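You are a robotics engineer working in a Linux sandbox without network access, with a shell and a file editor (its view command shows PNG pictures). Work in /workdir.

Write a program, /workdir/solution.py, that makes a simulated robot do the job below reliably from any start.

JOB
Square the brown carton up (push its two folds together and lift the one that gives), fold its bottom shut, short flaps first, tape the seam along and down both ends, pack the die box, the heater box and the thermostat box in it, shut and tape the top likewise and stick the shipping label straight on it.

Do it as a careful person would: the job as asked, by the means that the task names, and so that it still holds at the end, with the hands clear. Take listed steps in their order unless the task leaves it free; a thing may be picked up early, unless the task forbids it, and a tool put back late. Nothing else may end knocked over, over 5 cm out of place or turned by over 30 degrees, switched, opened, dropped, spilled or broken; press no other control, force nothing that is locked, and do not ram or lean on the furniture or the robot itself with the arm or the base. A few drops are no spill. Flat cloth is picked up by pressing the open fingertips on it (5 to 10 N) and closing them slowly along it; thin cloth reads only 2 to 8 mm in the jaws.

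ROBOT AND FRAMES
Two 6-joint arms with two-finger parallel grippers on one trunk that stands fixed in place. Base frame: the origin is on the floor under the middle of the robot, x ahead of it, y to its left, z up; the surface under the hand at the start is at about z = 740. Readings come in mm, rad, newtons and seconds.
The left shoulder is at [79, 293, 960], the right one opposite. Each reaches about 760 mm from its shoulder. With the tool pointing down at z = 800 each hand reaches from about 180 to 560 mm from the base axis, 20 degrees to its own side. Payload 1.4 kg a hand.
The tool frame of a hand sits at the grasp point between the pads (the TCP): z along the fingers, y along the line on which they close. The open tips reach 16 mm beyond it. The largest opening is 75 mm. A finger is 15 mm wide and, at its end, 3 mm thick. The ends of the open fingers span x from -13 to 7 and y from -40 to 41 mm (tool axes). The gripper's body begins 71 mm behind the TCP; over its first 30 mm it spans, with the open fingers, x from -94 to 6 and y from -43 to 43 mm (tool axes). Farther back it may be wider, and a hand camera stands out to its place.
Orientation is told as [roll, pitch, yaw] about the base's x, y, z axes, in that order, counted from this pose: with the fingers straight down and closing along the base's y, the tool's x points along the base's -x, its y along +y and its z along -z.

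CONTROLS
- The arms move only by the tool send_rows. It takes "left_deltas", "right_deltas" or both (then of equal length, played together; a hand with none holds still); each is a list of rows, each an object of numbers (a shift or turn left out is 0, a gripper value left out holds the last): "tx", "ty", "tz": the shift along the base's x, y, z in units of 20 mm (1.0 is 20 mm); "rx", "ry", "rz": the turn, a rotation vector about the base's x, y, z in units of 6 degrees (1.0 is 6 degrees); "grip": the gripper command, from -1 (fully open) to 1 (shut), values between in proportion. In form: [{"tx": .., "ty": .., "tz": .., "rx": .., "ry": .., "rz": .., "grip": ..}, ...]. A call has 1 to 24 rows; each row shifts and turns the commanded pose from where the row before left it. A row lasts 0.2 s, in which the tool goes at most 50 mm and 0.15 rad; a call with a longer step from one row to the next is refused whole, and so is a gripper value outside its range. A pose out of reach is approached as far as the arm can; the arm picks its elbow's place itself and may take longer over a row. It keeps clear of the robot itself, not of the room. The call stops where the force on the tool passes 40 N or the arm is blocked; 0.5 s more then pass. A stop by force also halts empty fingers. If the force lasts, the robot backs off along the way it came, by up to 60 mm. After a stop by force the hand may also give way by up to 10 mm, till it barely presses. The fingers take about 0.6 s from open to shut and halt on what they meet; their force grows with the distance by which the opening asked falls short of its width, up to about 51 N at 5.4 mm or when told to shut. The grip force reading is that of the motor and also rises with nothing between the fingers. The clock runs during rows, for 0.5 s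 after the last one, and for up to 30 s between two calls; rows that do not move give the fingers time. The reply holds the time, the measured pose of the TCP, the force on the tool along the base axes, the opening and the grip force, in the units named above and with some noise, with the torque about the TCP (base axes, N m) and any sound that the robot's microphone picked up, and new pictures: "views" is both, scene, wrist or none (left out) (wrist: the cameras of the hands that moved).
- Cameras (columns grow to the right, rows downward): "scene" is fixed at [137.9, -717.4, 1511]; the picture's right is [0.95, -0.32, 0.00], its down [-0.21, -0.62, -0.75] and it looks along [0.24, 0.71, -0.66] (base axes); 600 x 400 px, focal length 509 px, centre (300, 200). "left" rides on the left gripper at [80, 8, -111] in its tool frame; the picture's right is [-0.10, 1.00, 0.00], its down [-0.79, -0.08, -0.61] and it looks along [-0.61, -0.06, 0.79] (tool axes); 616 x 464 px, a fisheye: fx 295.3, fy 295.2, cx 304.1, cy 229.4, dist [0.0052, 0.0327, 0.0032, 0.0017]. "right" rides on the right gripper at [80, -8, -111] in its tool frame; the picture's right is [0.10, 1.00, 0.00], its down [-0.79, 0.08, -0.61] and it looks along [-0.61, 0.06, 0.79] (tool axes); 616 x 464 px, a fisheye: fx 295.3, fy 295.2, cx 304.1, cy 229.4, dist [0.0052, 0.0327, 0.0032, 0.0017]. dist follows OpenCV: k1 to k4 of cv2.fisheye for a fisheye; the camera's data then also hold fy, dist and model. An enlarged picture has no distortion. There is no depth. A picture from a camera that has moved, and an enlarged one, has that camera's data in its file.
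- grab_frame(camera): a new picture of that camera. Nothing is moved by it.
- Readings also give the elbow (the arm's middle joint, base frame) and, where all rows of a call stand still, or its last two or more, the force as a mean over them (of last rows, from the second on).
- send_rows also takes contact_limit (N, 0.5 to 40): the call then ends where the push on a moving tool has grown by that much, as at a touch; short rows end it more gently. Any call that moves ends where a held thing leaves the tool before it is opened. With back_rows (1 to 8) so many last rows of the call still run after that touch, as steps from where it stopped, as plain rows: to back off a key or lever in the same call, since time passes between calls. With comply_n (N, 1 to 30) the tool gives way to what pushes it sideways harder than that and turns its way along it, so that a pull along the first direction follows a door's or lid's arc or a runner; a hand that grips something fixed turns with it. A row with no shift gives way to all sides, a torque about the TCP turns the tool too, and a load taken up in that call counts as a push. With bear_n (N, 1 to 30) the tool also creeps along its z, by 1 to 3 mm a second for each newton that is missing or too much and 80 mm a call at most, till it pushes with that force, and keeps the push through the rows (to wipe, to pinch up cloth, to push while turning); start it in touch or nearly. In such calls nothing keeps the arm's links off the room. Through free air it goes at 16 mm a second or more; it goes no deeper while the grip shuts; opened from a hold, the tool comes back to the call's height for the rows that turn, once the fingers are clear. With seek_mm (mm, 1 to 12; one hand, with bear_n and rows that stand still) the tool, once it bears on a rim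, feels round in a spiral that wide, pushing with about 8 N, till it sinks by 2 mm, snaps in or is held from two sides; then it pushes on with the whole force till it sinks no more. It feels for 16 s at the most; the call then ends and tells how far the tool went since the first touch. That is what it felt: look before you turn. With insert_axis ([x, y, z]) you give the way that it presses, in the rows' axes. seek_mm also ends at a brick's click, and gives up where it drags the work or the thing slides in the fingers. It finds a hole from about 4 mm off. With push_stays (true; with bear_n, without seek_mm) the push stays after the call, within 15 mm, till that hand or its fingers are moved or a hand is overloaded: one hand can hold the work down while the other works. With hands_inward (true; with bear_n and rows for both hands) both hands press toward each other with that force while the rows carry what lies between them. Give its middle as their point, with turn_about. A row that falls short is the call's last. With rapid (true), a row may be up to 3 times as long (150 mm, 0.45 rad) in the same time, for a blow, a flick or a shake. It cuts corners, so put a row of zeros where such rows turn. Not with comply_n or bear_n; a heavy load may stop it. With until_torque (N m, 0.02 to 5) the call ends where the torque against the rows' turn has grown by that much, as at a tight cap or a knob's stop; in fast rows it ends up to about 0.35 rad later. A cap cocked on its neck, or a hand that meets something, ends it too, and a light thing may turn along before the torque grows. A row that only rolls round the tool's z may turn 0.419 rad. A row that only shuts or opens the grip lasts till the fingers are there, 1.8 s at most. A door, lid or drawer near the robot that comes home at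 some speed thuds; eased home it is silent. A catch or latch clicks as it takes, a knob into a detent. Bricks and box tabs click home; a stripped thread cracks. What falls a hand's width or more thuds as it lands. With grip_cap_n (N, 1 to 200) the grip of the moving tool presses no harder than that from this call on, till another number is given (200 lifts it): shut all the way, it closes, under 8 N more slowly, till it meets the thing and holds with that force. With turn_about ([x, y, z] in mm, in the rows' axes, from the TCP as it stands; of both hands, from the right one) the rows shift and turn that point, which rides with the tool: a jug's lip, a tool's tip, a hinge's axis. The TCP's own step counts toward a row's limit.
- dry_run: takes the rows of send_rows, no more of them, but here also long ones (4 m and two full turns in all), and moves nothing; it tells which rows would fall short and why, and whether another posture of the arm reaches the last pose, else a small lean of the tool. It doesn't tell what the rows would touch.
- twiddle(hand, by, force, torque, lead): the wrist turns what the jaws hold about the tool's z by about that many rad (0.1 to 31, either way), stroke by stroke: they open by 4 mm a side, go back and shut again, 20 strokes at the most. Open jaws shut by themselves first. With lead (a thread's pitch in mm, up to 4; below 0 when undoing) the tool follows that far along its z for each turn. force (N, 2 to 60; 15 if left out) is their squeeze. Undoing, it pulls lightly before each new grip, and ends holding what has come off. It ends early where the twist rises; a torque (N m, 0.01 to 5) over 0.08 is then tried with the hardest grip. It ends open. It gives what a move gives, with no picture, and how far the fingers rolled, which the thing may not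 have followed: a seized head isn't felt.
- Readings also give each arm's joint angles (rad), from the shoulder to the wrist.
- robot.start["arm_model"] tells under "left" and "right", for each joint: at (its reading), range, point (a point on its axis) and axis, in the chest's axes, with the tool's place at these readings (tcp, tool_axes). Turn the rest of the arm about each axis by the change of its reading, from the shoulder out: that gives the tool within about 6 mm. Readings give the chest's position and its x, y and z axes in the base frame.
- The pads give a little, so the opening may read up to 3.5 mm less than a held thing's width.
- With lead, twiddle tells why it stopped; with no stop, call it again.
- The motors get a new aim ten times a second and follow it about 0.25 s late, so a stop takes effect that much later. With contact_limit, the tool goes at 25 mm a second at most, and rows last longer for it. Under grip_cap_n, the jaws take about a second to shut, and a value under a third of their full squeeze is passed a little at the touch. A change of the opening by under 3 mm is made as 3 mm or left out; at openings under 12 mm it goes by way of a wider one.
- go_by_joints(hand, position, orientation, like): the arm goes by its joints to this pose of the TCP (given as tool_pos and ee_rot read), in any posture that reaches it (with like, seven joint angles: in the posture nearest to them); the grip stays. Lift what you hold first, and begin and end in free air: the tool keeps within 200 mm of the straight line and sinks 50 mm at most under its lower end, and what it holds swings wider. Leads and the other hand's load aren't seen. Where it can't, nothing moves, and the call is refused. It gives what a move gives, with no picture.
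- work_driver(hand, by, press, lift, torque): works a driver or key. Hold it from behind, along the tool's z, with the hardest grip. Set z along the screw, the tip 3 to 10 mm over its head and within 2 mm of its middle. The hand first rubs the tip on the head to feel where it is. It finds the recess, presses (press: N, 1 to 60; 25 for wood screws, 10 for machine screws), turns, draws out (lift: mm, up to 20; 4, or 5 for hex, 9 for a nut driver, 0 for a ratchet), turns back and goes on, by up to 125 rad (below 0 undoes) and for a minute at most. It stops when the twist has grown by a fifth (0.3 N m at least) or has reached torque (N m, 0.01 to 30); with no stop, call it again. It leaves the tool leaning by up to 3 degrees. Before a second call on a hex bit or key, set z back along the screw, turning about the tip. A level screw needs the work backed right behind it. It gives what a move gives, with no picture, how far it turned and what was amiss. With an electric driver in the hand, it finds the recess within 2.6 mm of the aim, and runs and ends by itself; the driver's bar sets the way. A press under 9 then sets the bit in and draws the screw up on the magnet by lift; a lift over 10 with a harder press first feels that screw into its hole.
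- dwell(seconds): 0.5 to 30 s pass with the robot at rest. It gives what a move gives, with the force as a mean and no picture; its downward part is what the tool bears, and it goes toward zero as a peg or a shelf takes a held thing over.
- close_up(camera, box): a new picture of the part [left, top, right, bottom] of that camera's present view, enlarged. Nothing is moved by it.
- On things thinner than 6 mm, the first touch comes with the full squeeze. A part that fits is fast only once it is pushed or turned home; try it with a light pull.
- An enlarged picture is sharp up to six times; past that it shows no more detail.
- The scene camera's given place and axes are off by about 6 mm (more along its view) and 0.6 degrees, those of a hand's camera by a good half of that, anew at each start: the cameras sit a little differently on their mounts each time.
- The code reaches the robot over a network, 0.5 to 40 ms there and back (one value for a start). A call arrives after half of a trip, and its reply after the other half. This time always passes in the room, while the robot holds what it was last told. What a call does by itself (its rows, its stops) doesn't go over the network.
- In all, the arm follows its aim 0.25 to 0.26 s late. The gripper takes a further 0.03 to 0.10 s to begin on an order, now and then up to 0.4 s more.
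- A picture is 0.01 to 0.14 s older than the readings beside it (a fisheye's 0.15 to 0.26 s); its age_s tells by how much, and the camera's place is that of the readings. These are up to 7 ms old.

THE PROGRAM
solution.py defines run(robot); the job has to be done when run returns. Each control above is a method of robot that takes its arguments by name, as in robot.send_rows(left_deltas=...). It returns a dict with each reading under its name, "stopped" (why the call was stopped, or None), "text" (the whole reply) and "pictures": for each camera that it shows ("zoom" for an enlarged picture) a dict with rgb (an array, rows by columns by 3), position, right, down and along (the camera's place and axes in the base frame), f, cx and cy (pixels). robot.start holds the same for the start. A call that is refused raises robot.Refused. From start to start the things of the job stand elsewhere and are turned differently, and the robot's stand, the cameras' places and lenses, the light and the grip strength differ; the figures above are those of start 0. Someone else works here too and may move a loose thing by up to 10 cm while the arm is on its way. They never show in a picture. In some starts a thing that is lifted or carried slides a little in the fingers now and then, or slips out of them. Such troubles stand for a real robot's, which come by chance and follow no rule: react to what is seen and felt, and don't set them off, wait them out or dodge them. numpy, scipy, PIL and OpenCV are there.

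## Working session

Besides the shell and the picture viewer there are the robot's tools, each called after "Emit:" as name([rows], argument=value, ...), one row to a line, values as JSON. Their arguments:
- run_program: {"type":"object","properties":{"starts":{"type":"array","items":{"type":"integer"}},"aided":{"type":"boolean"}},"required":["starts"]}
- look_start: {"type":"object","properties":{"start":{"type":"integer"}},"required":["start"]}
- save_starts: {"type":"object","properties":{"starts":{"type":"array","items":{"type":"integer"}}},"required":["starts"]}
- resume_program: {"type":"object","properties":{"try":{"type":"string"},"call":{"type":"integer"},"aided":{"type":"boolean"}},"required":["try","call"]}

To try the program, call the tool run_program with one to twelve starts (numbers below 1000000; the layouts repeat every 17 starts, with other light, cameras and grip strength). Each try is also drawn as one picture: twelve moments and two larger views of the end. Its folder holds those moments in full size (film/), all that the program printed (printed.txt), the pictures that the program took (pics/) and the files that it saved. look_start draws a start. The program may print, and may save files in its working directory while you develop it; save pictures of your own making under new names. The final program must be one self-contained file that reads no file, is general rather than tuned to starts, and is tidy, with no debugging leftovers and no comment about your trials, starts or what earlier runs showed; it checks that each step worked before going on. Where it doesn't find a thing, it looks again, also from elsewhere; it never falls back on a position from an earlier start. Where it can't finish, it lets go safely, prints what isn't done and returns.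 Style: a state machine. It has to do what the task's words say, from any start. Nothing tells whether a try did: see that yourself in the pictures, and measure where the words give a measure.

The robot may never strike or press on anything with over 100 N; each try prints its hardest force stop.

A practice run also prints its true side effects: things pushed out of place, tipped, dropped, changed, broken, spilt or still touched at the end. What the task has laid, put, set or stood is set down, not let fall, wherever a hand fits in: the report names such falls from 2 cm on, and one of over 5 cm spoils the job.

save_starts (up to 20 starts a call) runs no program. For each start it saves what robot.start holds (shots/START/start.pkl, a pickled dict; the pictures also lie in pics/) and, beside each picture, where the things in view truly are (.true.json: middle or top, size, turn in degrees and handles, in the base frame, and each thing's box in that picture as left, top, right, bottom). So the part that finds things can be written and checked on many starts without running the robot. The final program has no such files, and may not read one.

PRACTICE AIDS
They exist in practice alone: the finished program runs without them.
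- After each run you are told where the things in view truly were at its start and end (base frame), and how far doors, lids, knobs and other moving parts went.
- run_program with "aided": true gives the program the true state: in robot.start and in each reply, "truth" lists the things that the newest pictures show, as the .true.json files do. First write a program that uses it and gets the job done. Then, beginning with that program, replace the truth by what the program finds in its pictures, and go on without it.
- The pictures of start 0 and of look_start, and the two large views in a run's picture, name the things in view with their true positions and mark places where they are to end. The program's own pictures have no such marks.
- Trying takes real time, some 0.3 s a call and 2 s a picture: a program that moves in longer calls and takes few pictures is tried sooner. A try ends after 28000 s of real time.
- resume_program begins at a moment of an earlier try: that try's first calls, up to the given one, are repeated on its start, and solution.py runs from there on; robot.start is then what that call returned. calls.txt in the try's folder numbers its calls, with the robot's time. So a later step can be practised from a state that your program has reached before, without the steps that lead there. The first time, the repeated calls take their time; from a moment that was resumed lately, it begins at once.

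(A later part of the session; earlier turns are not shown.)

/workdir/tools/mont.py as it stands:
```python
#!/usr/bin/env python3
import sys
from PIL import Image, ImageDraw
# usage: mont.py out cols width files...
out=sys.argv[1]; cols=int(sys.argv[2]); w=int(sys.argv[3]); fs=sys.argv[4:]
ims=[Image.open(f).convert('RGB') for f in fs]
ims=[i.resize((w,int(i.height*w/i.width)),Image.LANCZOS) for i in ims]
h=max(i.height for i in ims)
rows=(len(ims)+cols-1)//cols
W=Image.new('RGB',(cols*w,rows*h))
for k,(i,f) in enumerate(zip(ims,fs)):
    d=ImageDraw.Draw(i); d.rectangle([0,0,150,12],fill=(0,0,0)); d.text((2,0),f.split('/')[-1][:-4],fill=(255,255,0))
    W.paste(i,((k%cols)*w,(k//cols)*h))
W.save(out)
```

View /workdir/shots/2/pics/000_scene.png

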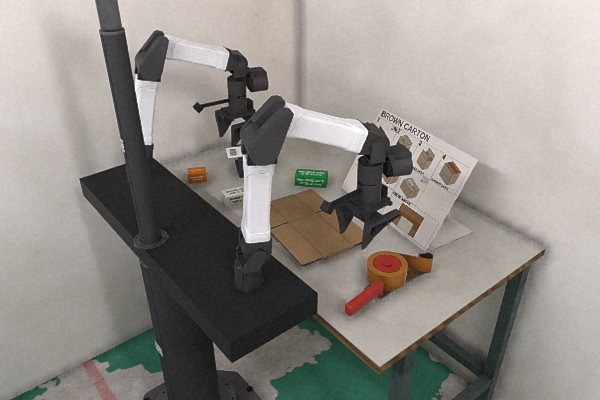

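```bash
cd /workdir && python3 tools/mont.py /tmp/m.png 2 616 shots/2/pics/000_left.png shots/6/pics/000_scene.png shots/1/pics/000_scene.png shots/12/pics/000_scene.png
```

```text
(no output)
```

View /tmp/m.png

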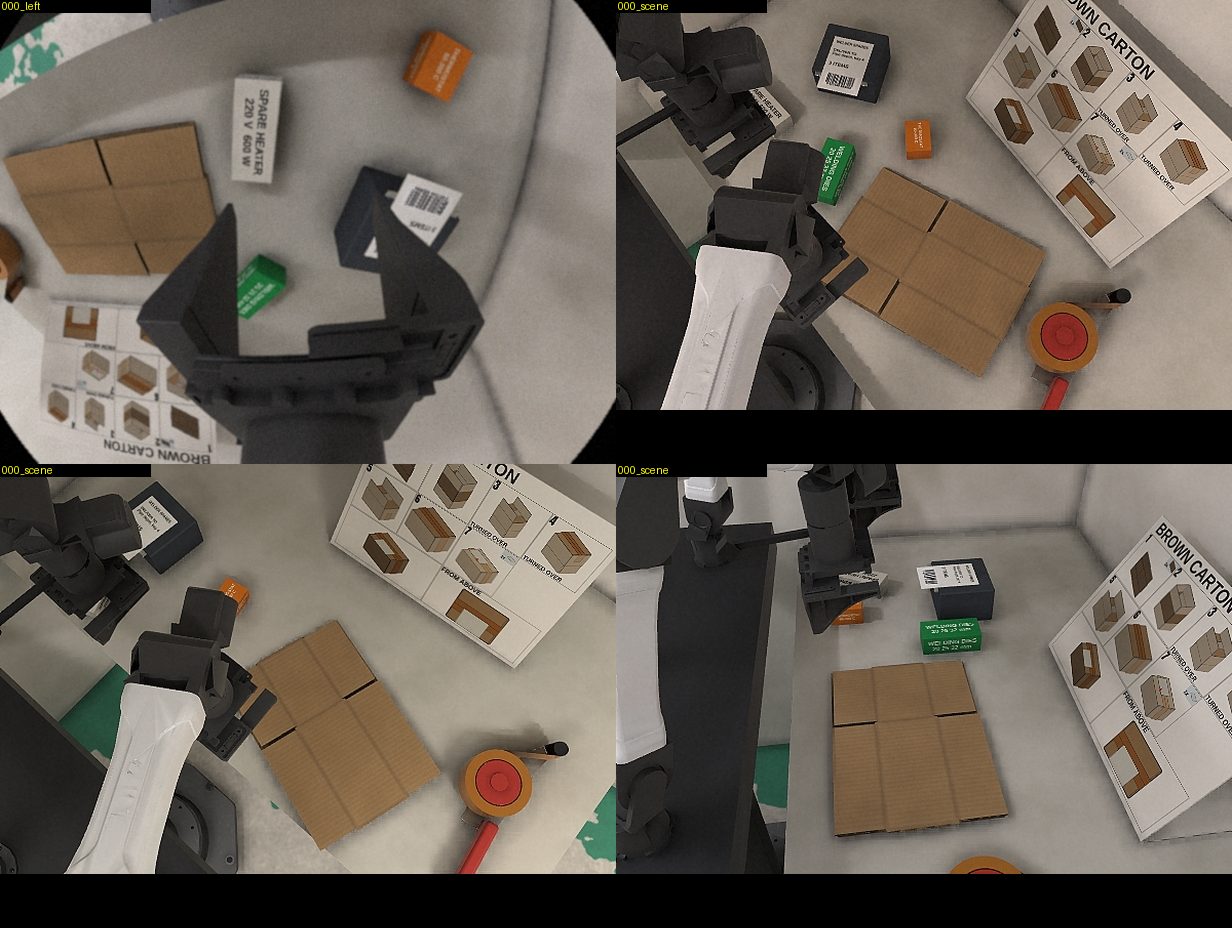

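```bash
cd /workdir && ls runs/078_start1/pics | tail -12; ls runs/078_start1/film; tail -12 runs/078_start1/log.txt | cut -c1-220; cat tools/sv.py; cat src/dev.py | head -110
```

```text
836_zoom.json
836_zoom.png
844_zoom.json
844_zoom.png
845_left.json
845_left.png
866_zoom.json
866_zoom.png
868_right.json
868_right.png
886_zoom.json
886_zoom.png
00_0s.png
01_38s.png
02_86s.png
03_127s.png
04_178s.png
05_315s.png
06_435s.png
07_665s.png
08_779s.png
09_919s.png
10_1134s.png
11_1288s.png
[818] t1280 put:1447<move_gun:1582<return_gun:1993 | r [ 476 -539 780] e[-3.1 1.4 -2.9] r1 F[ 2 -2 -6] g22
[820] t1281 put:1448<move_gun:1582<return_gun:1993 | r [ 471 -542 792] e[ 0.6 -0.6 4.1] r1 F[-1 1 -4] g22
[821] t1282 put:1448<move_gun:1582<return_gun:1993 | r [ 471 -542 792] e[ 0.6 -0.6 3.9] r1 F[-2 0 -3] g22
[822] t1283 put:1448<move_gun:1582<return_gun:1993 | r [ 470 -541 789] e[-0.4 0.5 1 ] r0 F[-3 2 -4] g22
[822] t1283 put:1448<move_gun:1582<return_gun:1993 | r [ 470 -541 789] e[-0.4 0.5 1 ] r0 F[-3 2 -4] g22
[823] t1284 lower:1431<put:1449<move_gun:1582<return_gun | r [ 472 -542 777] e[ 1.3 -0.7 1.1] r0 F[ 1 -1 -3] g22
[824] t1285 lower:1431<put:1449<move_gun:1582<return_gun | r [ 470 -541 768] e[0.2 0.3 2.1] r0 F[-1 0 -1] g22
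[825] t1287 let_go:1441<leave:1455<put:1450<move_gun:158 | r [ 487 -542 758] e[ 7.9 -1.6 5.4] r2 F[-1 0 1] g52
[826] t1288 leave:1456<put:1450<move_gun:1582<return_gun | r [ 439 -546 826] e[8.6 0.7 0.8] r2 F[ 2 -2 -1] g52
=== return_gun call 826 t1288
[827] pic#168 scene C[488,-121,792]y-90t90 fb=90 ft=90 kb=90 kt=90 rt=90
   LOCATE tape gun x=[ 535. -513.    7.] err=[ 3.4 -0.7  0.4]
# exec this; then job,view=shot('runs/064_start7',k); draw(view,blocks,out)
import glob, json, os
from PIL import Image
exec(''.join(open(f).read() for f in sorted(glob.glob('/workdir/src/[a-y]_*.py')))+open('/workdir/src/dev.py').read())
ROBOT=None
def pic(f):
    d=json.load(open(f[:-4]+'.json')); d['rgb']=np.array(Image.open(f).convert('RGB')); return d
def unpack(f):
    r=Up(io.BytesIO(zlib.decompress(open(f,'rb').read()))).load(); r[0].sight.wide.grey=np.zeros((400,600)); return r
def files(d): return [f for f in sorted(glob.glob(d+'/pics/*.png')) if not os.path.basename(f).startswith('000')]
def shot(d,k):
    job,cam,kw=unpack(f'{d}/sv_{k:03d}.pkl'); F=files(d); n=len(glob.glob(d+'/sv_*.pkl')); f=F[len(F)-n+k-1]
    return job,Sight0.view(job.sight,cam,pic(f),**kw)
def draw(view,blocks,out=None,paint=None):
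    im=np.clip(view.rgb*170,0,255) if paint is None else np.dstack([np.clip(view.paint(paint),0,1)*255]*3)
    im=(im*(0.55+0.45*view.whole[...,None])).astype(np.uint8).copy()
    o=view.outline(blocks) if blocks else None
    if o is not None:
        a,b,sh,n,p=o; uv=view.project(np.vstack([k.corners() for k in blocks])); at=uv[a]+sh[:,None]*(uv[b]-uv[a])
        off,clear,sight=view.edges(at,n,p,5)
        for q,f,c,s in zip(at,off,clear,sight): cv2.circle(im,(round(q[0]),round(q[1])),1,(0,255,0) if c>0.3 and abs(f)<2.5 else (255,0,0) if s else (0,120,255),-1)
    if out: Image.fromarray(im).save(out)
    return im
def sheet(ims,out='/tmp/m.png',cols=3,w=520):
    ims=[cv2.resize(i,(w,w*2//3),interpolation=cv2.INTER_AREA) for i in ims]; ims+=[0*ims[0]]*(-len(ims)%cols)
    Image.fromarray(np.vstack([np.hstack(ims[i:i+cols]) for i in range(0,len(ims),cols)])).save(out)
def log(*a): pass
np.set_printoptions(precision=1, suppress=True, linewidth=200)
import pickle, base64, time, zlib, io, traceback, collections
NAMES={'tape gun':'red tape gun','label feeder':'shipping label'}
import sys; DEV0=sys._getframe().f_lineno
MAXT=3; RESUME=None; STOP='done'; LOG=[]
def log(*a):
    LOG.append(' '.join(str(x) for x in a)); open('log.txt','w').write('\n'.join(LOG)+'\n')
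def caller(skip=()):
    return '<'.join(f'{f.name}:{f.lineno}' for f in traceback.extract_stack()[:-2][::-1] if f.name not in ('go','move','<lambda>','call','send','run','travel','approach','glances','step','logged','both','<listcomp>')+skip and f.lineno<DEV0 and 'solution' in f.filename)[:44]
class DevRig(Rig):
    def __init__(s, robot):
        s.T = {}; s.newest = {}; s.n = 0; s.pics=3
        s.note(robot.start); Rig.__init__(s, robot)
    def note(s, r):
        if r.get('truth') and r.get('pictures'):
            s.newest = {t['name'].replace('brown carton ', ''): t for t in r['truth']}; s.T.update(s.newest)
    def call(s, name, **kw):
        s.n += 1
        r = Rig.call(s, name, **kw); s.note(r)
        extra = [l for l in r['text'].split('\n') if l and not l.startswith(('left_','right_','clock','chest','left joints','right joints','truth','stops so far'))]
        if extra and name=='send_rows': log(f'[{s.n}] TEXT', extra)
        if r.get('pictures'): log(f'[{s.n}] pic#{SHOT[0]+1}', kw.get('camera'), s.truth())
        return r
    def truth(s):
        o=[]
        for n,t in s.newest.items():
            if n=='brown carton': o.append(f"C{t['centre']}y{t['yaw']:.0f}t{t['tilt']}".replace('.0','').replace(' ',''))
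            elif 'now' in t and (abs(t['now'])>2) and n not in ('back wall','right wall'): o.append(''.join(w[0] if w!='back' else 'k' for w in n.split()[:2])+f"={t['now']:.0f}")
        return ' '.join(sorted(o))
    def realign(s):
        if s.adrift: log('   REALIGN',s.adrift)
        Rig.realign(s)
    def move(s, **kw):
        try: Rig.move(s, **kw)
        finally:
            o = f"[{s.n}] t{s.now['clock']:.0f} {caller()}"+(f' MARGIN{s.margin:.0f}' if s.margin<2 else '')
            for h in HANDS:
                if kw.get(h):
                    g=kw[h][-1] if isinstance(kw[h],list) else kw[h]
                    p, R = s.pose(h); pc, Rc = s.wanted(h,g.point)
                    o += f" | {h[0]} {s.where(h,g.point).round()} e{s.where(h,g.point)-pc} r{np.degrees(norm(log_rot(R@Rc.T))):.0f} F{V(*s.now[h+'_contact_force']).round()} g{s.gap(h):.0f}"
            snap=SNAP and any(k in o for k in SNAP)
            log(o.replace('. ',' ').replace('.]',']').replace('  ',' ').replace('  ',' '))
            if snap and sys.exc_info()[0] is None: JOB[0].sight.take('scene',JOB[0].carton.place+CORNERS*V(150,150,130)+130*EZ)
SNAP=()
def true_state(T,name,thing):
    if name=='carton':
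        if 'left wall' in T and 'right wall' in T:
            a,b=V(*T['left wall']['centre']),V(*T['right wall']['centre']); return V(*((a+b)/2)[:2],heading(b-a))
        if 'back wall' in T and 'brown carton' in T:
            a,b=V(*T['back wall']['centre']),V(*T['brown carton']['centre']); return V(*((a+b)/2)[:2],T['brown carton']['yaw'])
    elif NAMES.get(name,name) in T:
        k=T[NAMES.get(name,name)]; return V(*k['centre'][:2],k['yaw'])
JOB=[None]; SHOT=[0]
def dump(name,*what):
    job=JOB[0]; step=job.__dict__.pop('step',None); f=io.BytesIO(); Pk(f).dump((job,*what)); open(name,'wb').write(zlib.compress(f.getvalue()))
    if step: job.step=step
class DevSight(Sight):
    def view(s,camera,picture,*a,**k):
        if JOB[0]: SHOT[0]+=1; dump(f'sv_{SHOT[0]:03d}.pkl',camera,k)
        return Sight0.view(s,camera,picture,*a,**k)
    def err(s,name):
        t=s.things[name]; y=true_state(s.rig.newest,name,t)
        return f'{name} x={t.x.round()} err='+('?' if y is None else f'{V(*(t.x[:2]-y[:2]),wrap(t.x[2]-y[2],t.period))}')
    def locate(s,name,*a,**k):
        d=Sight0.locate(s,name,*a,**k); log('   LOCATE',s.err(name)); return d
    def recheck(s,name,*a,**k):
        try: return Sight0.recheck(s,name,*a,**k)
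        finally: log('   RECHECK',s.err(name),LASTFIT[0])
    def check_hold(s,h,form,origin,axes,*a):
        r=Sight0.check_hold(s,h,form,origin,axes,*a); R=s.rig.pose(h)[1]
        n=JOB[0].held[h][0] if h in JOB[0].held else 'label'; t=s.rig.newest.get(NAMES.get(n,n)); c=V(0,0,29) if 'gun' in n else form[0].centre
        log('   HOLD',n,r and f'{R.T@(r[0]-origin)}{R.T@np.degrees(log_rot(r[1]@axes.T))}',LASTFIT[0],t and f"true y{t['yaw']} t{t['tilt']}"+''.join(f" | {o+a@c-V(*t['centre'])} y{heading(a[:,0]):.0f} t{np.degrees(np.arccos(a[2,2])):.0f}" for o,a in [(origin,axes)]+[r]*bool(r))); return r
    def shows(s,*a):
        r=Sight0.shows(s,*a); log('   SHOWS',round(r,2)); r<0.9 and log('TROUBLE shows'); return r
LASTFIT=['']; Fit0=Fit
class Fit(Fit0):
    def __init__(f,*a,**k):
        Fit0.__init__(f,*a,**k); LASTFIT[0]=f'm{f.match:.2f} s{f.sight:.2f} n{f.matched:.0f}'
Sight0=Sight; Sight=DevSight
class Pk(pickle.Pickler):
    def persistent_id(s,o):
        if isinstance(o,type) and globals().get(o.__name__) is o and (o is Form or o.__module__==Pk.__module__): return o.__name__
        if o is ROBOT: return 'ROBOT'
        if o is Block.RING: return 'RING'
        if o is CORNERS: return 'CORNERS'
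        if isinstance(o,np.ndarray) and o.size>20000: return 'NONE'
class Up(pickle.Unpickler):
    def persistent_load(s,n): return Block.RING if n=='RING' else None if n=='NONE' else globals()[n]
def patch(job): pass
def run(robot):
    global ROBOT; ROBOT=robot
    if RESUME:
        job,state=Up(io.BytesIO(zlib.decompress(base64.b64decode(RESUME)))).load()
        job.sight.wide.grey=np.zeros((400,600)); [t.__dict__.setdefault('forms',[]) for t in job.things.values()]; patch(job)
    else:
        job=Job(DevRig(robot)); state='survey'
    step=job.step; JOB[0]=job
    def logged(state):
        dump(f'ck_{job.rig.n:04d}_{state}.pkl',state)
        log(f'=== {state} call {job.rig.n} t{job.rig.now["clock"]:.0f}')
        if state==STOP or sum(l.startswith('TROUBLE') for l in LOG)>=MAXT: return 'done'
        try: return step(state)
        except Trouble as why:
            log('TROUBLE',why,[f'{f.name}:{f.lineno}' for f in traceback.extract_tb(why.__traceback__)][2:]); raise
    job.step=logged
    try: job.run(state)
    finally: print(f'calls {job.rig.n} t {job.rig.now["clock"]:.0f}')
```

```bash
cd /workdir && ls runs/078_start1/pics/*.png | tail -14; python3 tools/mont.py /tmp/m.png 3 520 $(ls runs/078_start1/pics/*.png | tail -9); grep -n -A42 '=== stick_label' runs/078_start1/log.txt | tail -32 | cut -c1-150
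```

```text
runs/078_start1/pics/774_left.png
runs/078_start1/pics/813_zoom.png
runs/078_start1/pics/814_zoom.png
runs/078_start1/pics/817_left.png
runs/078_start1/pics/818_right.png
runs/078_start1/pics/830_zoom.png
runs/078_start1/pics/833_zoom.png
runs/078_start1/pics/835_left.png
runs/078_start1/pics/836_zoom.png
runs/078_start1/pics/844_zoom.png
runs/078_start1/pics/845_left.png
runs/078_start1/pics/866_zoom.png
runs/078_start1/pics/868_right.png
runs/078_start1/pics/886_zoom.png
945-[766] t1200 clamp:1248<shift_carton:1306<turn_carton:131 | l [353 -57 816] e[ 5.5 -2.9 6.4] r1 F[-2 1 -2] g0 | r [ 497 -196 802] e[-3.8 -0.7 -8.2]
946-[767] t1202 clamp:1253<shift_carton:1306<turn_carton:131 | l [373 -33 817] e[1.6 0.7 3.2] r1 F[-6 7 -2] g0 | r [ 470 -210 816] e[-0.7 6.4 2.3] r1 
947-[768] t1204 clamp:1253<shift_carton:1306<turn_carton:131 | l [416 -25 817] e[ 1.4 -3.8 3.2] r1 F[-4 6 -1] g0 | r [ 414 -227 819] e[-0.7 1.7 4.7] r
948-[769] t1205 clamp:1253<shift_carton:1306<turn_carton:131 | l [417 -25 817] e[ 1.7 -4 6.8] r2 F[-3 8 1] g0 | r [ 419 -227 816] e[3.7 1.7 5.9] r2 F[
949-[770] t1206 clamp:1255<shift_carton:1306<turn_carton:131 | l [414 0 811] e[-0.7 1.4 -2.2] r1 F[ 2 -1 -1] g0 | r [ 415 -247 813] e[-0.4 2 0.1] r1 F
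950-[771] t1208 clamp:1256<shift_carton:1306<turn_carton:131 | l [414 4 904] e[-0.7 -0.8 3.8] r1 F[ 0 -0 -2] g0 | r [ 415 -252 902] e[0.3 3.4 1.5] r1 
951-[772] pic#160 scene C[488,-122,792]y-90t90 fb=90 ft=90 kb=90 kt=90 lb=90 lt=90 lw=89 rt=90
952-   LOCATE carton x=[ 417. -125. -269.   92.    0.    0.    0.    0.] err=[ 1.  -2.2  0.2]
953-[773] t1210 make_way:697<stand_aside:1196<stick_label:19 | r [ 487 -461 996] e[-2.6 3.2 -8.1] r2 F[-3 2 -1] g0
954-[774] t1213 make_way:697<locate:1135<stick_label:1939 | l [ 625 279 1060] e[ 0.3 1.1 -1.2] r1 F[ 0 -0 -2] g0
955-[775] pic#161 scene C[488,-122,792]y-90t90 fb=90 ft=90 kb=90 kt=90 lt=90 rt=90
956-   LOCATE label feeder x=[506. 267. -96.] err=[-2.5  1.1 -0.1]
957-[776] t1217 stick_label:1957 | l [414 276 815] e[-0.5 -0.9 -0.4] r0 F[-2 -1 1] g26
958-[777] pic#162 left C[488,-122,792]y-90t90 ft=90 kt=90 lb=90 lt=90 lw=89 rt=90
959-[778] pic#163 scene C[488,-122,792]y-90t90 ft=90 kt=90 lb=90 lt=90 lw=89 rt=90
960-   RECHECK label feeder x=[506. 267. -95.] err=[-2.5  1.5  0.6] m0.95 s0.95 n241
961-[780] t1220 stick_label:1959 | l [428 274 818] e[-1.4 -0.3 3 ] r1 F[ 2 1 -2] g26
962-[781] t1221 stick_label:1959 | l [429 274 814] e[-0.5 -0.4 -1.3] r0 F[-2 -0 1] g26
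963-[781] t1221 stick_label:1959 | l [429 274 814] e[-0.5 -0.4 -1.3] r0 F[-2 -0 1] g26
964-[782] t1222 stick_label:1960 | l [458 273 815] e[-1.2 1 -0.1] r0 F[-1 0 2] g26
965-[783] t1224 stick_label:1961 | l [463 272 820] e[3.4 0.2 4.7] r1 F[-13 2 10] g2
966-[784] t1227 stick_label:1962 | l [458 270 947] e[-2.2 -1.4 2.1] r0 F[ 0 0 -1] g0
967-[785] t1231 stick_label:1965 | l [ 393 -113 954] e[ 2.1 -0.3 1 ] r0 F[-4 2 -1] g0
968-[786] pic#164 scene C[488,-122,792]y-90t90 fb=90 ft=90 kb=90 kt=90 lb=90 lt=90 lw=89 rt=90
969-[787] pic#165 left C[488,-122,792]y-90t90 fb=90 ft=90 kb=90 kt=90 lb=90 lt=90 lw=89 rt=90
970-   RECHECK carton x=[ 417. -125. -269.   91.    0.    0.    0.    0.] err=[ 0.8 -2.3  0.3] m0.96 s0.96 n382
971-[789] t1233 stick_label:1968 | l [ 391 -112 936] e[ 0.4 0.8 -1.8] r0 F[ 3 -0 -1] g0
972-[790] t1234 stick_label:1968 | l [ 390 -113 935] e[-0.4 0 -2.2] r0 F[ 3 -0 -1] g0
973-[791] t1235 stick_label:1968 | l [ 390 -113 935] e[-0.2 -0 -2.2] r0 F[ 3 -1 -2] g0
974-[791] t1235 stick_label:1968 | l [ 390 -113 935] e[-0.2 -0 -2.2] r0 F[ 3 -1 -2] g0
975-[792] t1238 stick_label:1969 | l [390 -84 864] e[-0.4 -0.4 1 ] r1 F[ 0 -0 2] g0
976-[793] t1241 stick_label:1977 | r [ 391 -166 909] e[-0.6 -4.2 3.8] r1 F[-3 -1 -1] g0
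```

View /tmp/m.png

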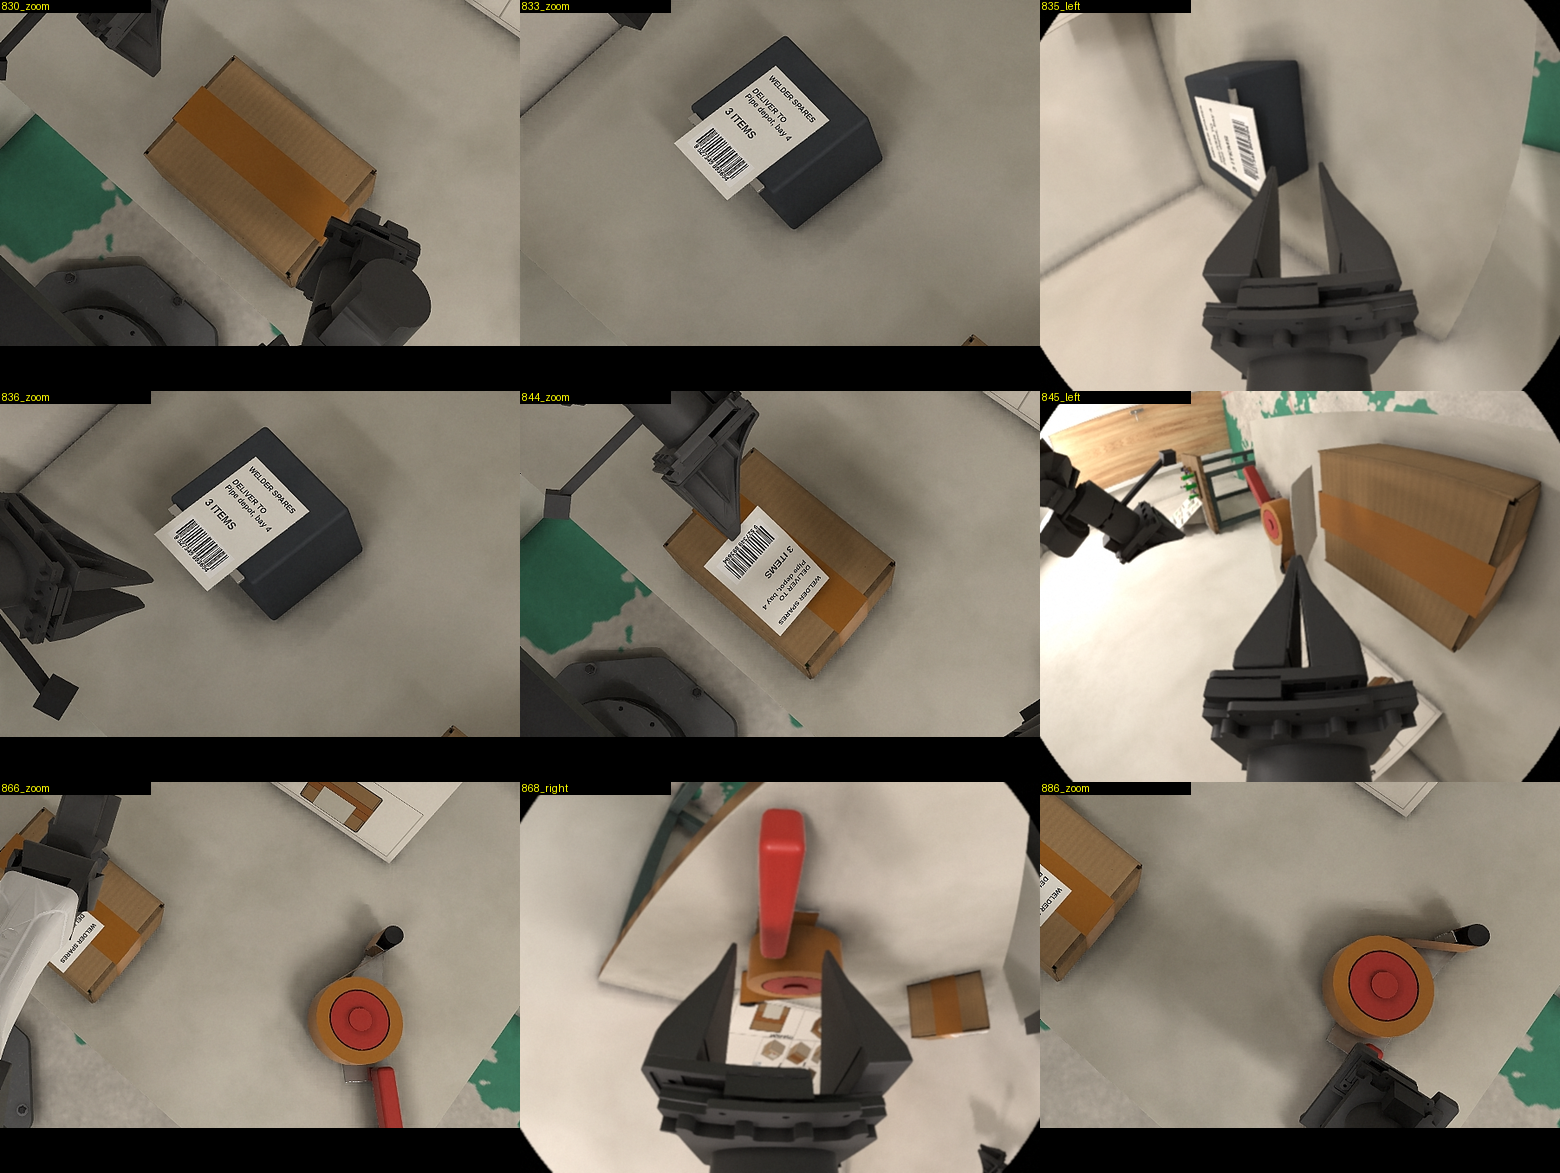

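View /workdir/runs/078_start1/film/11_1288s.png

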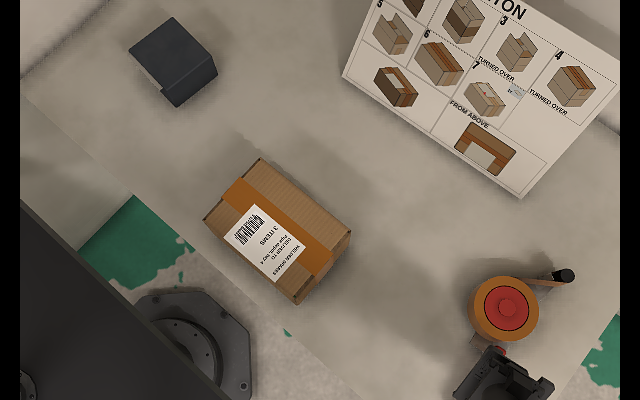

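```bash
cd /workdir && cat src/e_see.py
```

```text
# ---------------------------------------------------------------- seeing

def ramp(value, low, high):
    return np.clip((value - low)/(high - low), 0, 1)


def disc(radius):
    return cv2.getStructuringElement(cv2.MORPH_ELLIPSE, (2*max(1, round(radius)) + 1,)*2)


def sample(image, uv):
    uv = (uv - 0.5).astype(np.float32)
    return cv2.remap(image, uv[..., 0], uv[..., 1], cv2.INTER_LINEAR, borderMode=cv2.BORDER_CONSTANT)


def fill(image, uv, value):
    cv2.fillConvexPoly(image, cv2.convexHull(np.round(np.clip(uv - 0.5, -3e3, 3e3)*8).astype(np.int32)), value, shift=3)


def white_of(picture):
    """The colour of the pale room in a wide picture."""
    rgb = cv2.blur(picture['rgb'], (5, 5))[::4, ::4].reshape(-1, 3).astype(float)
    rgb = rgb[(rgb.sum(1) > 250) & (rgb.max(1) < 250) & (np.ptp(rgb, axis=1) < 0.25*rgb.max(1))]
    return np.median(rgb/rgb.mean(1, keepdims=True), 0)*np.median(rgb.mean(1))


class View:
    """A picture without distortion. Its camera truly sits off its given place by error: a shift, and a turn about pivot."""
    CHROMA = {'card': (0.19, 0.21, 0.3, 0.7), 'orange': (0.41, 0.35, 0.58, 0.8), 'red': (0.62, 0.02, 0.3, 0.7),
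              'hub': (0.62, 0.02, 0.3, 0.7), 'green': (-0.72, 0.47, 0.25, 0.65)}

    def __init__(self, picture, white, unknowns):
        self.eye = self.pivot = V(*picture['position'])
        self.error, self.doubt, self.gain = np.zeros(6), np.zeros(6), np.zeros((6, unknowns))
        self.axes = np.array([picture['right'], picture['down'], picture['along']], float)
        self.f, self.centre = picture['f'], V(picture['cx'], picture['cy'])
        rgb = picture['rgb']
        if picture.get('model') == 'fisheye':
            lens = np.array([[picture['f'], 0, picture['cx'] - 0.5], [0, picture['fy'], picture['cy'] - 0.5], [0, 0, 1]])
            self.f, self.centre = 260.0, V(400, 260)
            plain = np.array([[self.f, 0, 399.5], [0, self.f, 259.5], [0, 0, 1]])
            maps = cv2.fisheye.initUndistortRectifyMap(lens, V(*picture['dist']), np.eye(3), plain, (800, 520), cv2.CV_32FC1)
            rgb = cv2.remap(rgb, *maps, cv2.INTER_LINEAR)
        self.rgb = cv2.GaussianBlur(rgb.astype(np.float32), (0, 0), 0.8)/white.astype(np.float32)
        self.grey, self.maps = self.rgb.mean(2), {}
        top = self.rgb.max(2) + 0.03
        self.chroma = np.dstack([self.rgb[..., 0] - self.rgb[..., 1], self.rgb[..., 1] - self.rgb[..., 2]])/top[..., None]
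        robot = (self.grey < 0.5) & (np.abs(cv2.blur(self.chroma, (5, 5))).sum(2) < 0.25) | (top < 0.2)
        self.shown = 1 - cv2.dilate(cv2.morphologyEx(robot.astype(np.float32), cv2.MORPH_OPEN, disc(4)), disc(2))
        self.whole = cv2.erode((self.grey > 0.005).astype(np.float32), disc(3))

    def paint(self, name):
        """How much each pixel looks like this paint, from 0 to 1; pale is the brightness with the print taken out."""
        if name not in self.maps:
            if name in self.CHROMA:
                a, b, low, high = self.CHROMA[name]
                share, off = self.chroma @ V(a, b)/(a*a + b*b), np.abs(self.chroma @ V(-b, a))/(a*a + b*b)
                image = ramp(share, low, high)*ramp(off/np.maximum(share, 0.5), 0.45, 0.25)
            elif name == 'dark':
                image = ramp(self.grey, 0.62, 0.42)*ramp(np.abs(self.chroma).sum(2), 0.4, 0.3)
            elif name == 'white':
                image = ramp(self.grey, 0.6, 0.95)
            elif name == 'pale':
                image = np.log(cv2.morphologyEx(self.grey, cv2.MORPH_CLOSE, disc(4)) + 0.05)/0.1
            else:
                colourless = cv2.erode((np.abs(cv2.blur(self.chroma, (5, 5))).sum(2) < 0.22).astype(np.float32), disc(3))
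                image = ramp(self.paint('pale') - np.log(self.grey + 0.05)/0.1, 0.8, 2.5)*colourless
            self.maps[name] = image.astype(np.float32)
        return self.maps[name]

    def visible(self, name):
        return self.shown*self.whole if name in self.CHROMA else self.whole

    def local(self, points, error=None):
        error = self.error if error is None else error
        return ((points - self.pivot - error[:3]) @ exp_rot(error[3:]) + self.pivot - self.eye) @ self.axes.T

    def project(self, points, error=None):
        d = self.local(points, error)
        return self.centre + self.f*d[..., :2]/np.maximum(d[..., 2:], 5.0)

    def hide(self, centres, radii):
        """Leaves out what lies behind these balls."""
        for (u, v), d, radius in zip(self.project(centres), self.local(centres), radii):
            if d[2] > 1.3*radius and max(abs(u), abs(v)) < 3000:
                cv2.circle(self.whole, (round(u), round(v)), round(self.f*radius*norm(d)/d[2]**2), 0, -1)

    def bare(self, blocks):
        """Marks the pixels that these blocks don't cover."""
        image = np.ones_like(self.whole)
        for block in blocks:
            if self.local(block.corners())[:, 2].min() > 15:
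                fill(image, self.project(block.corners()), 0)
        return image

    def chart(self, name, points, bare):
        """Whether a paint shows (0.5) or not (-0.5) at a grid of points; 0 where that can't be told."""
        uv = self.project(points)
        image = sample(self.paint(name), uv)
        if name == 'pale':
            image = ramp(image - cv2.GaussianBlur(image, (0, 0), 2.5), -0.3, 0.4)
        elif name == 'ink':
            image = ramp(cv2.GaussianBlur(image, (0, 0), 1.1), 0, 0.25)
        return np.minimum(image - 0.5, 0.5*sample(bare, uv))*sample(self.visible(name), uv)

    def outline(self, blocks):
        """Points on the edges that should show: corners between which each lies, the share of the way, its paint."""
        corners = [block.corners() for block in blocks]
        first = np.cumsum([0] + [len(c) for c in corners])
        uv, depth = self.project(np.vstack(corners)), self.local(np.vstack(corners))[:, 2]
        names = [block.paint != 'ink' and depth[first[k]:first[k + 1]].min() > 15 and block.paint for k, block in enumerate(blocks)]
        codes = np.zeros(self.grey.shape, np.float32)
        for k in np.argsort([-norm(c.max(0)*EZ + c.mean(0)*FLAT - self.eye) for c in corners]):
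            if names[k]:
                fill(codes, uv[first[k]:first[k + 1]], names.index(names[k]) + 1)
        found = []
        for k, name in enumerate(names):
            if not name:
                continue
            hull = first[k] + cv2.convexHull(uv[first[k]:first[k + 1]].astype(np.float32), returnPoints=False)[:, 0]
            for a, b in zip(hull, np.roll(hull, -1)):
                n = min(60, round(norm(uv[b] - uv[a])/7))
                found += [(a, b, (i + 0.5)/n, names.index(name)) for i in range(n)]
        if not found:
            return None
        a, b, share, paint = map(np.array, zip(*found))
        way = unit(uv[b] - uv[a])
        at, normal = uv[a] + share[:, None]*(uv[b] - uv[a]), way[:, ::-1]*V(1, -1)
        inner, outer = sample(codes, at[:, None] + V(-1.5, 3)[:, None]*normal[:, None]).T
        keep = (np.abs(inner - paint - 1) < 0.3) & (np.abs(outer - paint - 1) > 0.7) | (inner + outer == 0)
        return (a[keep], b[keep], share[keep], normal[keep], np.array(names, object)[paint[keep]]) if keep.any() else None

    def edges(self, at, normal, paints, reach):
        """How far along its normal each edge is seen, how clearly, and whether its place is in sight.

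        An edge against something dark may be that of the robot; it counts only where it lies just right."""
        steps = np.arange(-reach - 3, reach + 4)
        grid = at[:, None] + steps[:, None]*normal[:, None]
        step, sight = np.zeros((2, len(at), 2*reach + 1))
        for name in set(paints):
            rows = paints == name
            profile, shown = sample(self.paint(name), grid[rows]), sample(self.visible(name), grid[rows])
            windows = np.lib.stride_tricks.sliding_window_view
            change = windows(profile, 7, 1) @ V(0.25, 0.35, 0.4, 0, -0.4, -0.35, -0.25)
            right = (change > 0.35) & (np.abs(steps[3:-3]) < 2) & (sample(self.whole, at[rows, None]) > 0.9)
            sight[rows] = np.maximum(windows(shown, 7, 1).min(2), right.any(1, keepdims=True)*(np.abs(steps[3:-3]) < 3))
            step[rows] = (np.tanh(change) if name == 'pale' else change)*(sight[rows] > 0.9)
        best = np.argmax(step*(1 - 0.5*(steps[3:-3]/reach)**2), 1).clip(1, 2*reach - 1)
        before, peak, after = (step[np.arange(len(at)), best + k] for k in (-1, 0, 1))
        offset = best - reach + np.clip(0.5*(after - before)/np.maximum(2*peak - before - after, 1e-3), -1, 1)
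        return offset, ramp(peak, 0.25, 0.55), sight[:, reach] > 0.9


class Fit:
    """Adjusts the states of things, and the cameras' errors, till the things' edges lie on those seen.

    reach: how far (mm) an edge is sought in each round. match: the share of the edges in sight that lie right."""

    def __init__(self, views, things, bias, spread, reach=(25, 15, 8, 5, 3, 3), starts=None, trust=1.0, guess=None):
        self.things, self.cuts = things, np.cumsum([len(thing.x) for thing in things])[:-1]
        start = np.concatenate(starts or [thing.x for thing in things])
        doubt = np.concatenate([thing.doubt for thing in things])/trust
        free, root = np.flatnonzero(doubt), np.linalg.cholesky(spread)
        size = len(free) + len(bias) + 6*len(views)
        to_state, to_bias = np.eye(len(start))[:, free]*doubt[free] @ np.eye(size)[:len(free)], root @ np.eye(size)[len(free):][:len(bias)]
        to_error = [view.gain @ to_bias + view.doubt[:, None]*np.eye(size)[size - 6*k - 6:][:6] for k, view in enumerate(views)]
        change = np.zeros(size) if guess is None else np.linalg.lstsq(to_bias, guess - bias, rcond=None)[0]
        for mm in reach:
            x = start + to_state @ change
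            blocks, points = self.blocks(x), self.corners(x)
            varied = [self.corners(x + 0.2*np.eye(len(x))[j]) for j in free]
            H, g, tally = np.eye(size), -change, np.full(3, 1e-6)
            for view, gain in zip(views, to_error):
                view.error = view.gain @ bias + gain @ change
                outline = view.outline(blocks)
                if outline is None:
                    continue
                a, b, share, normal, paints = outline

                def places(points, error=None):
                    uv = view.project(points, error)
                    return uv[a] + share[:, None]*(uv[b] - uv[a])
                at, scale = places(points), np.median(view.local(points[a])[:, 2])/view.f
                offset, clear, sight = view.edges(at, normal, paints, int(np.clip(mm/scale, 3, 45)))
                moved = [(places(other) - at)/0.2 for other in varied]
                moved += [(places(points, view.error + step) - at)/step.max() for step in np.diag([0.2]*3 + [1e-3]*3)]
                J, offset = dot(np.array(moved), normal).T @ np.vstack([to_state[free], gain])*scale, offset*scale
                worth, trial = clear*min(1.0, 7*scale/25)/(0.5 + 0.5*scale)**2, np.zeros(size)
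                for tolerance in (0.6*mm, 0.3*mm + 0.3, 0.15*mm + 0.6):
                    weight = worth/(1 + ((offset - J @ trial)/tolerance)**2)
                    trial = np.linalg.solve(np.eye(size) + J.T*weight @ J, J.T @ (weight*offset))
                H, g = H + J.T*weight @ J, g + J.T @ (weight*offset)
                tally += ((clear > 0.3) & (np.abs(offset) < 1.5 + scale) & sight).sum(), sight.sum(), len(sight)
            change = change + np.linalg.solve(H, g)
        left = np.linalg.inv(H)
        self.states, self.bias = np.split(start + to_state @ change, self.cuts), bias + to_bias @ change
        self.spread, self.doubt = to_bias @ left @ to_bias.T, np.sqrt(np.diag(to_state @ left @ to_state.T))
        self.matched, self.match, self.sight = tally[0], tally[0]/tally[1], tally[1]/tally[2]

    def blocks(self, x):
        return [block for thing, state in zip(self.things, np.split(x, self.cuts)) for block in thing.blocks(state)]

    def corners(self, x):
        return np.vstack([block.corners() for block in self.blocks(x)])


def marks_of(blocks):
    """For each paint of a shape: points that show it, and the corners of the blocks that have it."""
    blocks, groups = [block for block in blocks if block.paint and block.half[:2].max() > 20], []
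    for paint in dict.fromkeys(block.paint for block in blocks):
        own, inside = [block for block in blocks if block.paint == paint], []
        for block in own:
            share = block.hull[::1 if block.hull is CORNERS else 3]*np.maximum(0, block.half - 3 - 0.05*block.half.max())
            over = [other for other in blocks if other.paint not in (paint, 'ink') and other.centre[2] > block.centre[2]]
            inside += [p for p in block.centre + np.vstack([share, share*V(0.35, 0.8, 1), share*V(0.85, 0.2, 1)]) @ block.axes.T
                       if all(other.distance(p*FLAT + other.centre*EZ) > 0 for other in over)]
        groups.append((paint, np.array(inside)[::1 + len(inside)//100], np.vstack([block.corners() for block in own])))
    return groups


def round_about(corners, back):
    """Points just outside the outline of these corners, as seen from this direction."""
    rim = corners[cv2.convexHull((corners @ frame(back, y=EY)[:, :2]).astype(np.float32), returnPoints=False)[:, 0]]
    return np.vstack([a + np.linspace(0, 1, 2 + int(norm(b - a)/30))[:-1, None]*(b - a) + (5 + 0.06*norm(a*FLAT))*unit(cross(b - a, back))
                      for a, b in zip(rim, np.roll(rim, -1, 0))])


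def likely_states(view, thing, low, high, covered, step=5):
    """States between two corners of the table in which a thing's paints show, with their scores; the best first."""
    x = thing.x*(np.arange(len(thing.x)) > 2)
    groups, charts, bare = marks_of(thing.blocks(x)), {}, view.bare(covered)
    pad = int(1.06*np.linalg.norm(thing.corners(x)*FLAT, axis=1).max())//step + 3
    xs, ys = (np.arange(low[k]//step - pad, high[k]//step + pad + 1)*step for k in range(2))
    cells, size = grid(xs, ys, (0,)).reshape(len(xs), len(ys), 3), (len(xs) - 2*pad, len(ys) - 2*pad)
    aim = view.eye + view.axes[2]*(view.eye[2] - TABLE)/max(0.3, -view.axes[2, 2])
    back = unit(view.eye - on_table(np.clip(aim[:2], low + 150, high - 150)))

    def share(paint, points):
        total = np.zeros(size, np.float32)
        for i, j, z in np.round(points/V(step, step, 6)).astype(int) + (pad, pad, 0):
            if (paint, z) not in charts:
                charts[paint, z] = view.chart(paint, cells + 6*z*EZ, bare)
            total += charts[paint, z][i:i + size[0], j:j + size[1]]
        return total/len(points)

    def score(R):
        shares = [share(paint, inside @ R.T) for paint, inside, _ in groups]
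        shares += [-share(paint, round_about(corners @ R.T, back)) for paint, _, corners in groups if paint != 'ink']
        return np.mean(shares, 0) + np.min(shares, 0)
    headings = thing.x[2] + np.arange(-thing.period/2, thing.period/2, 6 if pad > 25 else 12)
    scores, found = np.array([score(R) for R in turns(headings)]), []
    for _ in range(4):
        k, i, j = np.unravel_index(np.argmax(scores), scores.shape)
        found.append((np.concatenate([[xs[pad + i], ys[pad + j], headings[k]], x[3:]]), float(scores[k, i, j])))
        scores[np.abs(wrap(headings - headings[k], thing.period)) < 25, max(0, i - 6):i + 7, max(0, j - 6):j + 7] = -1
    return found
```

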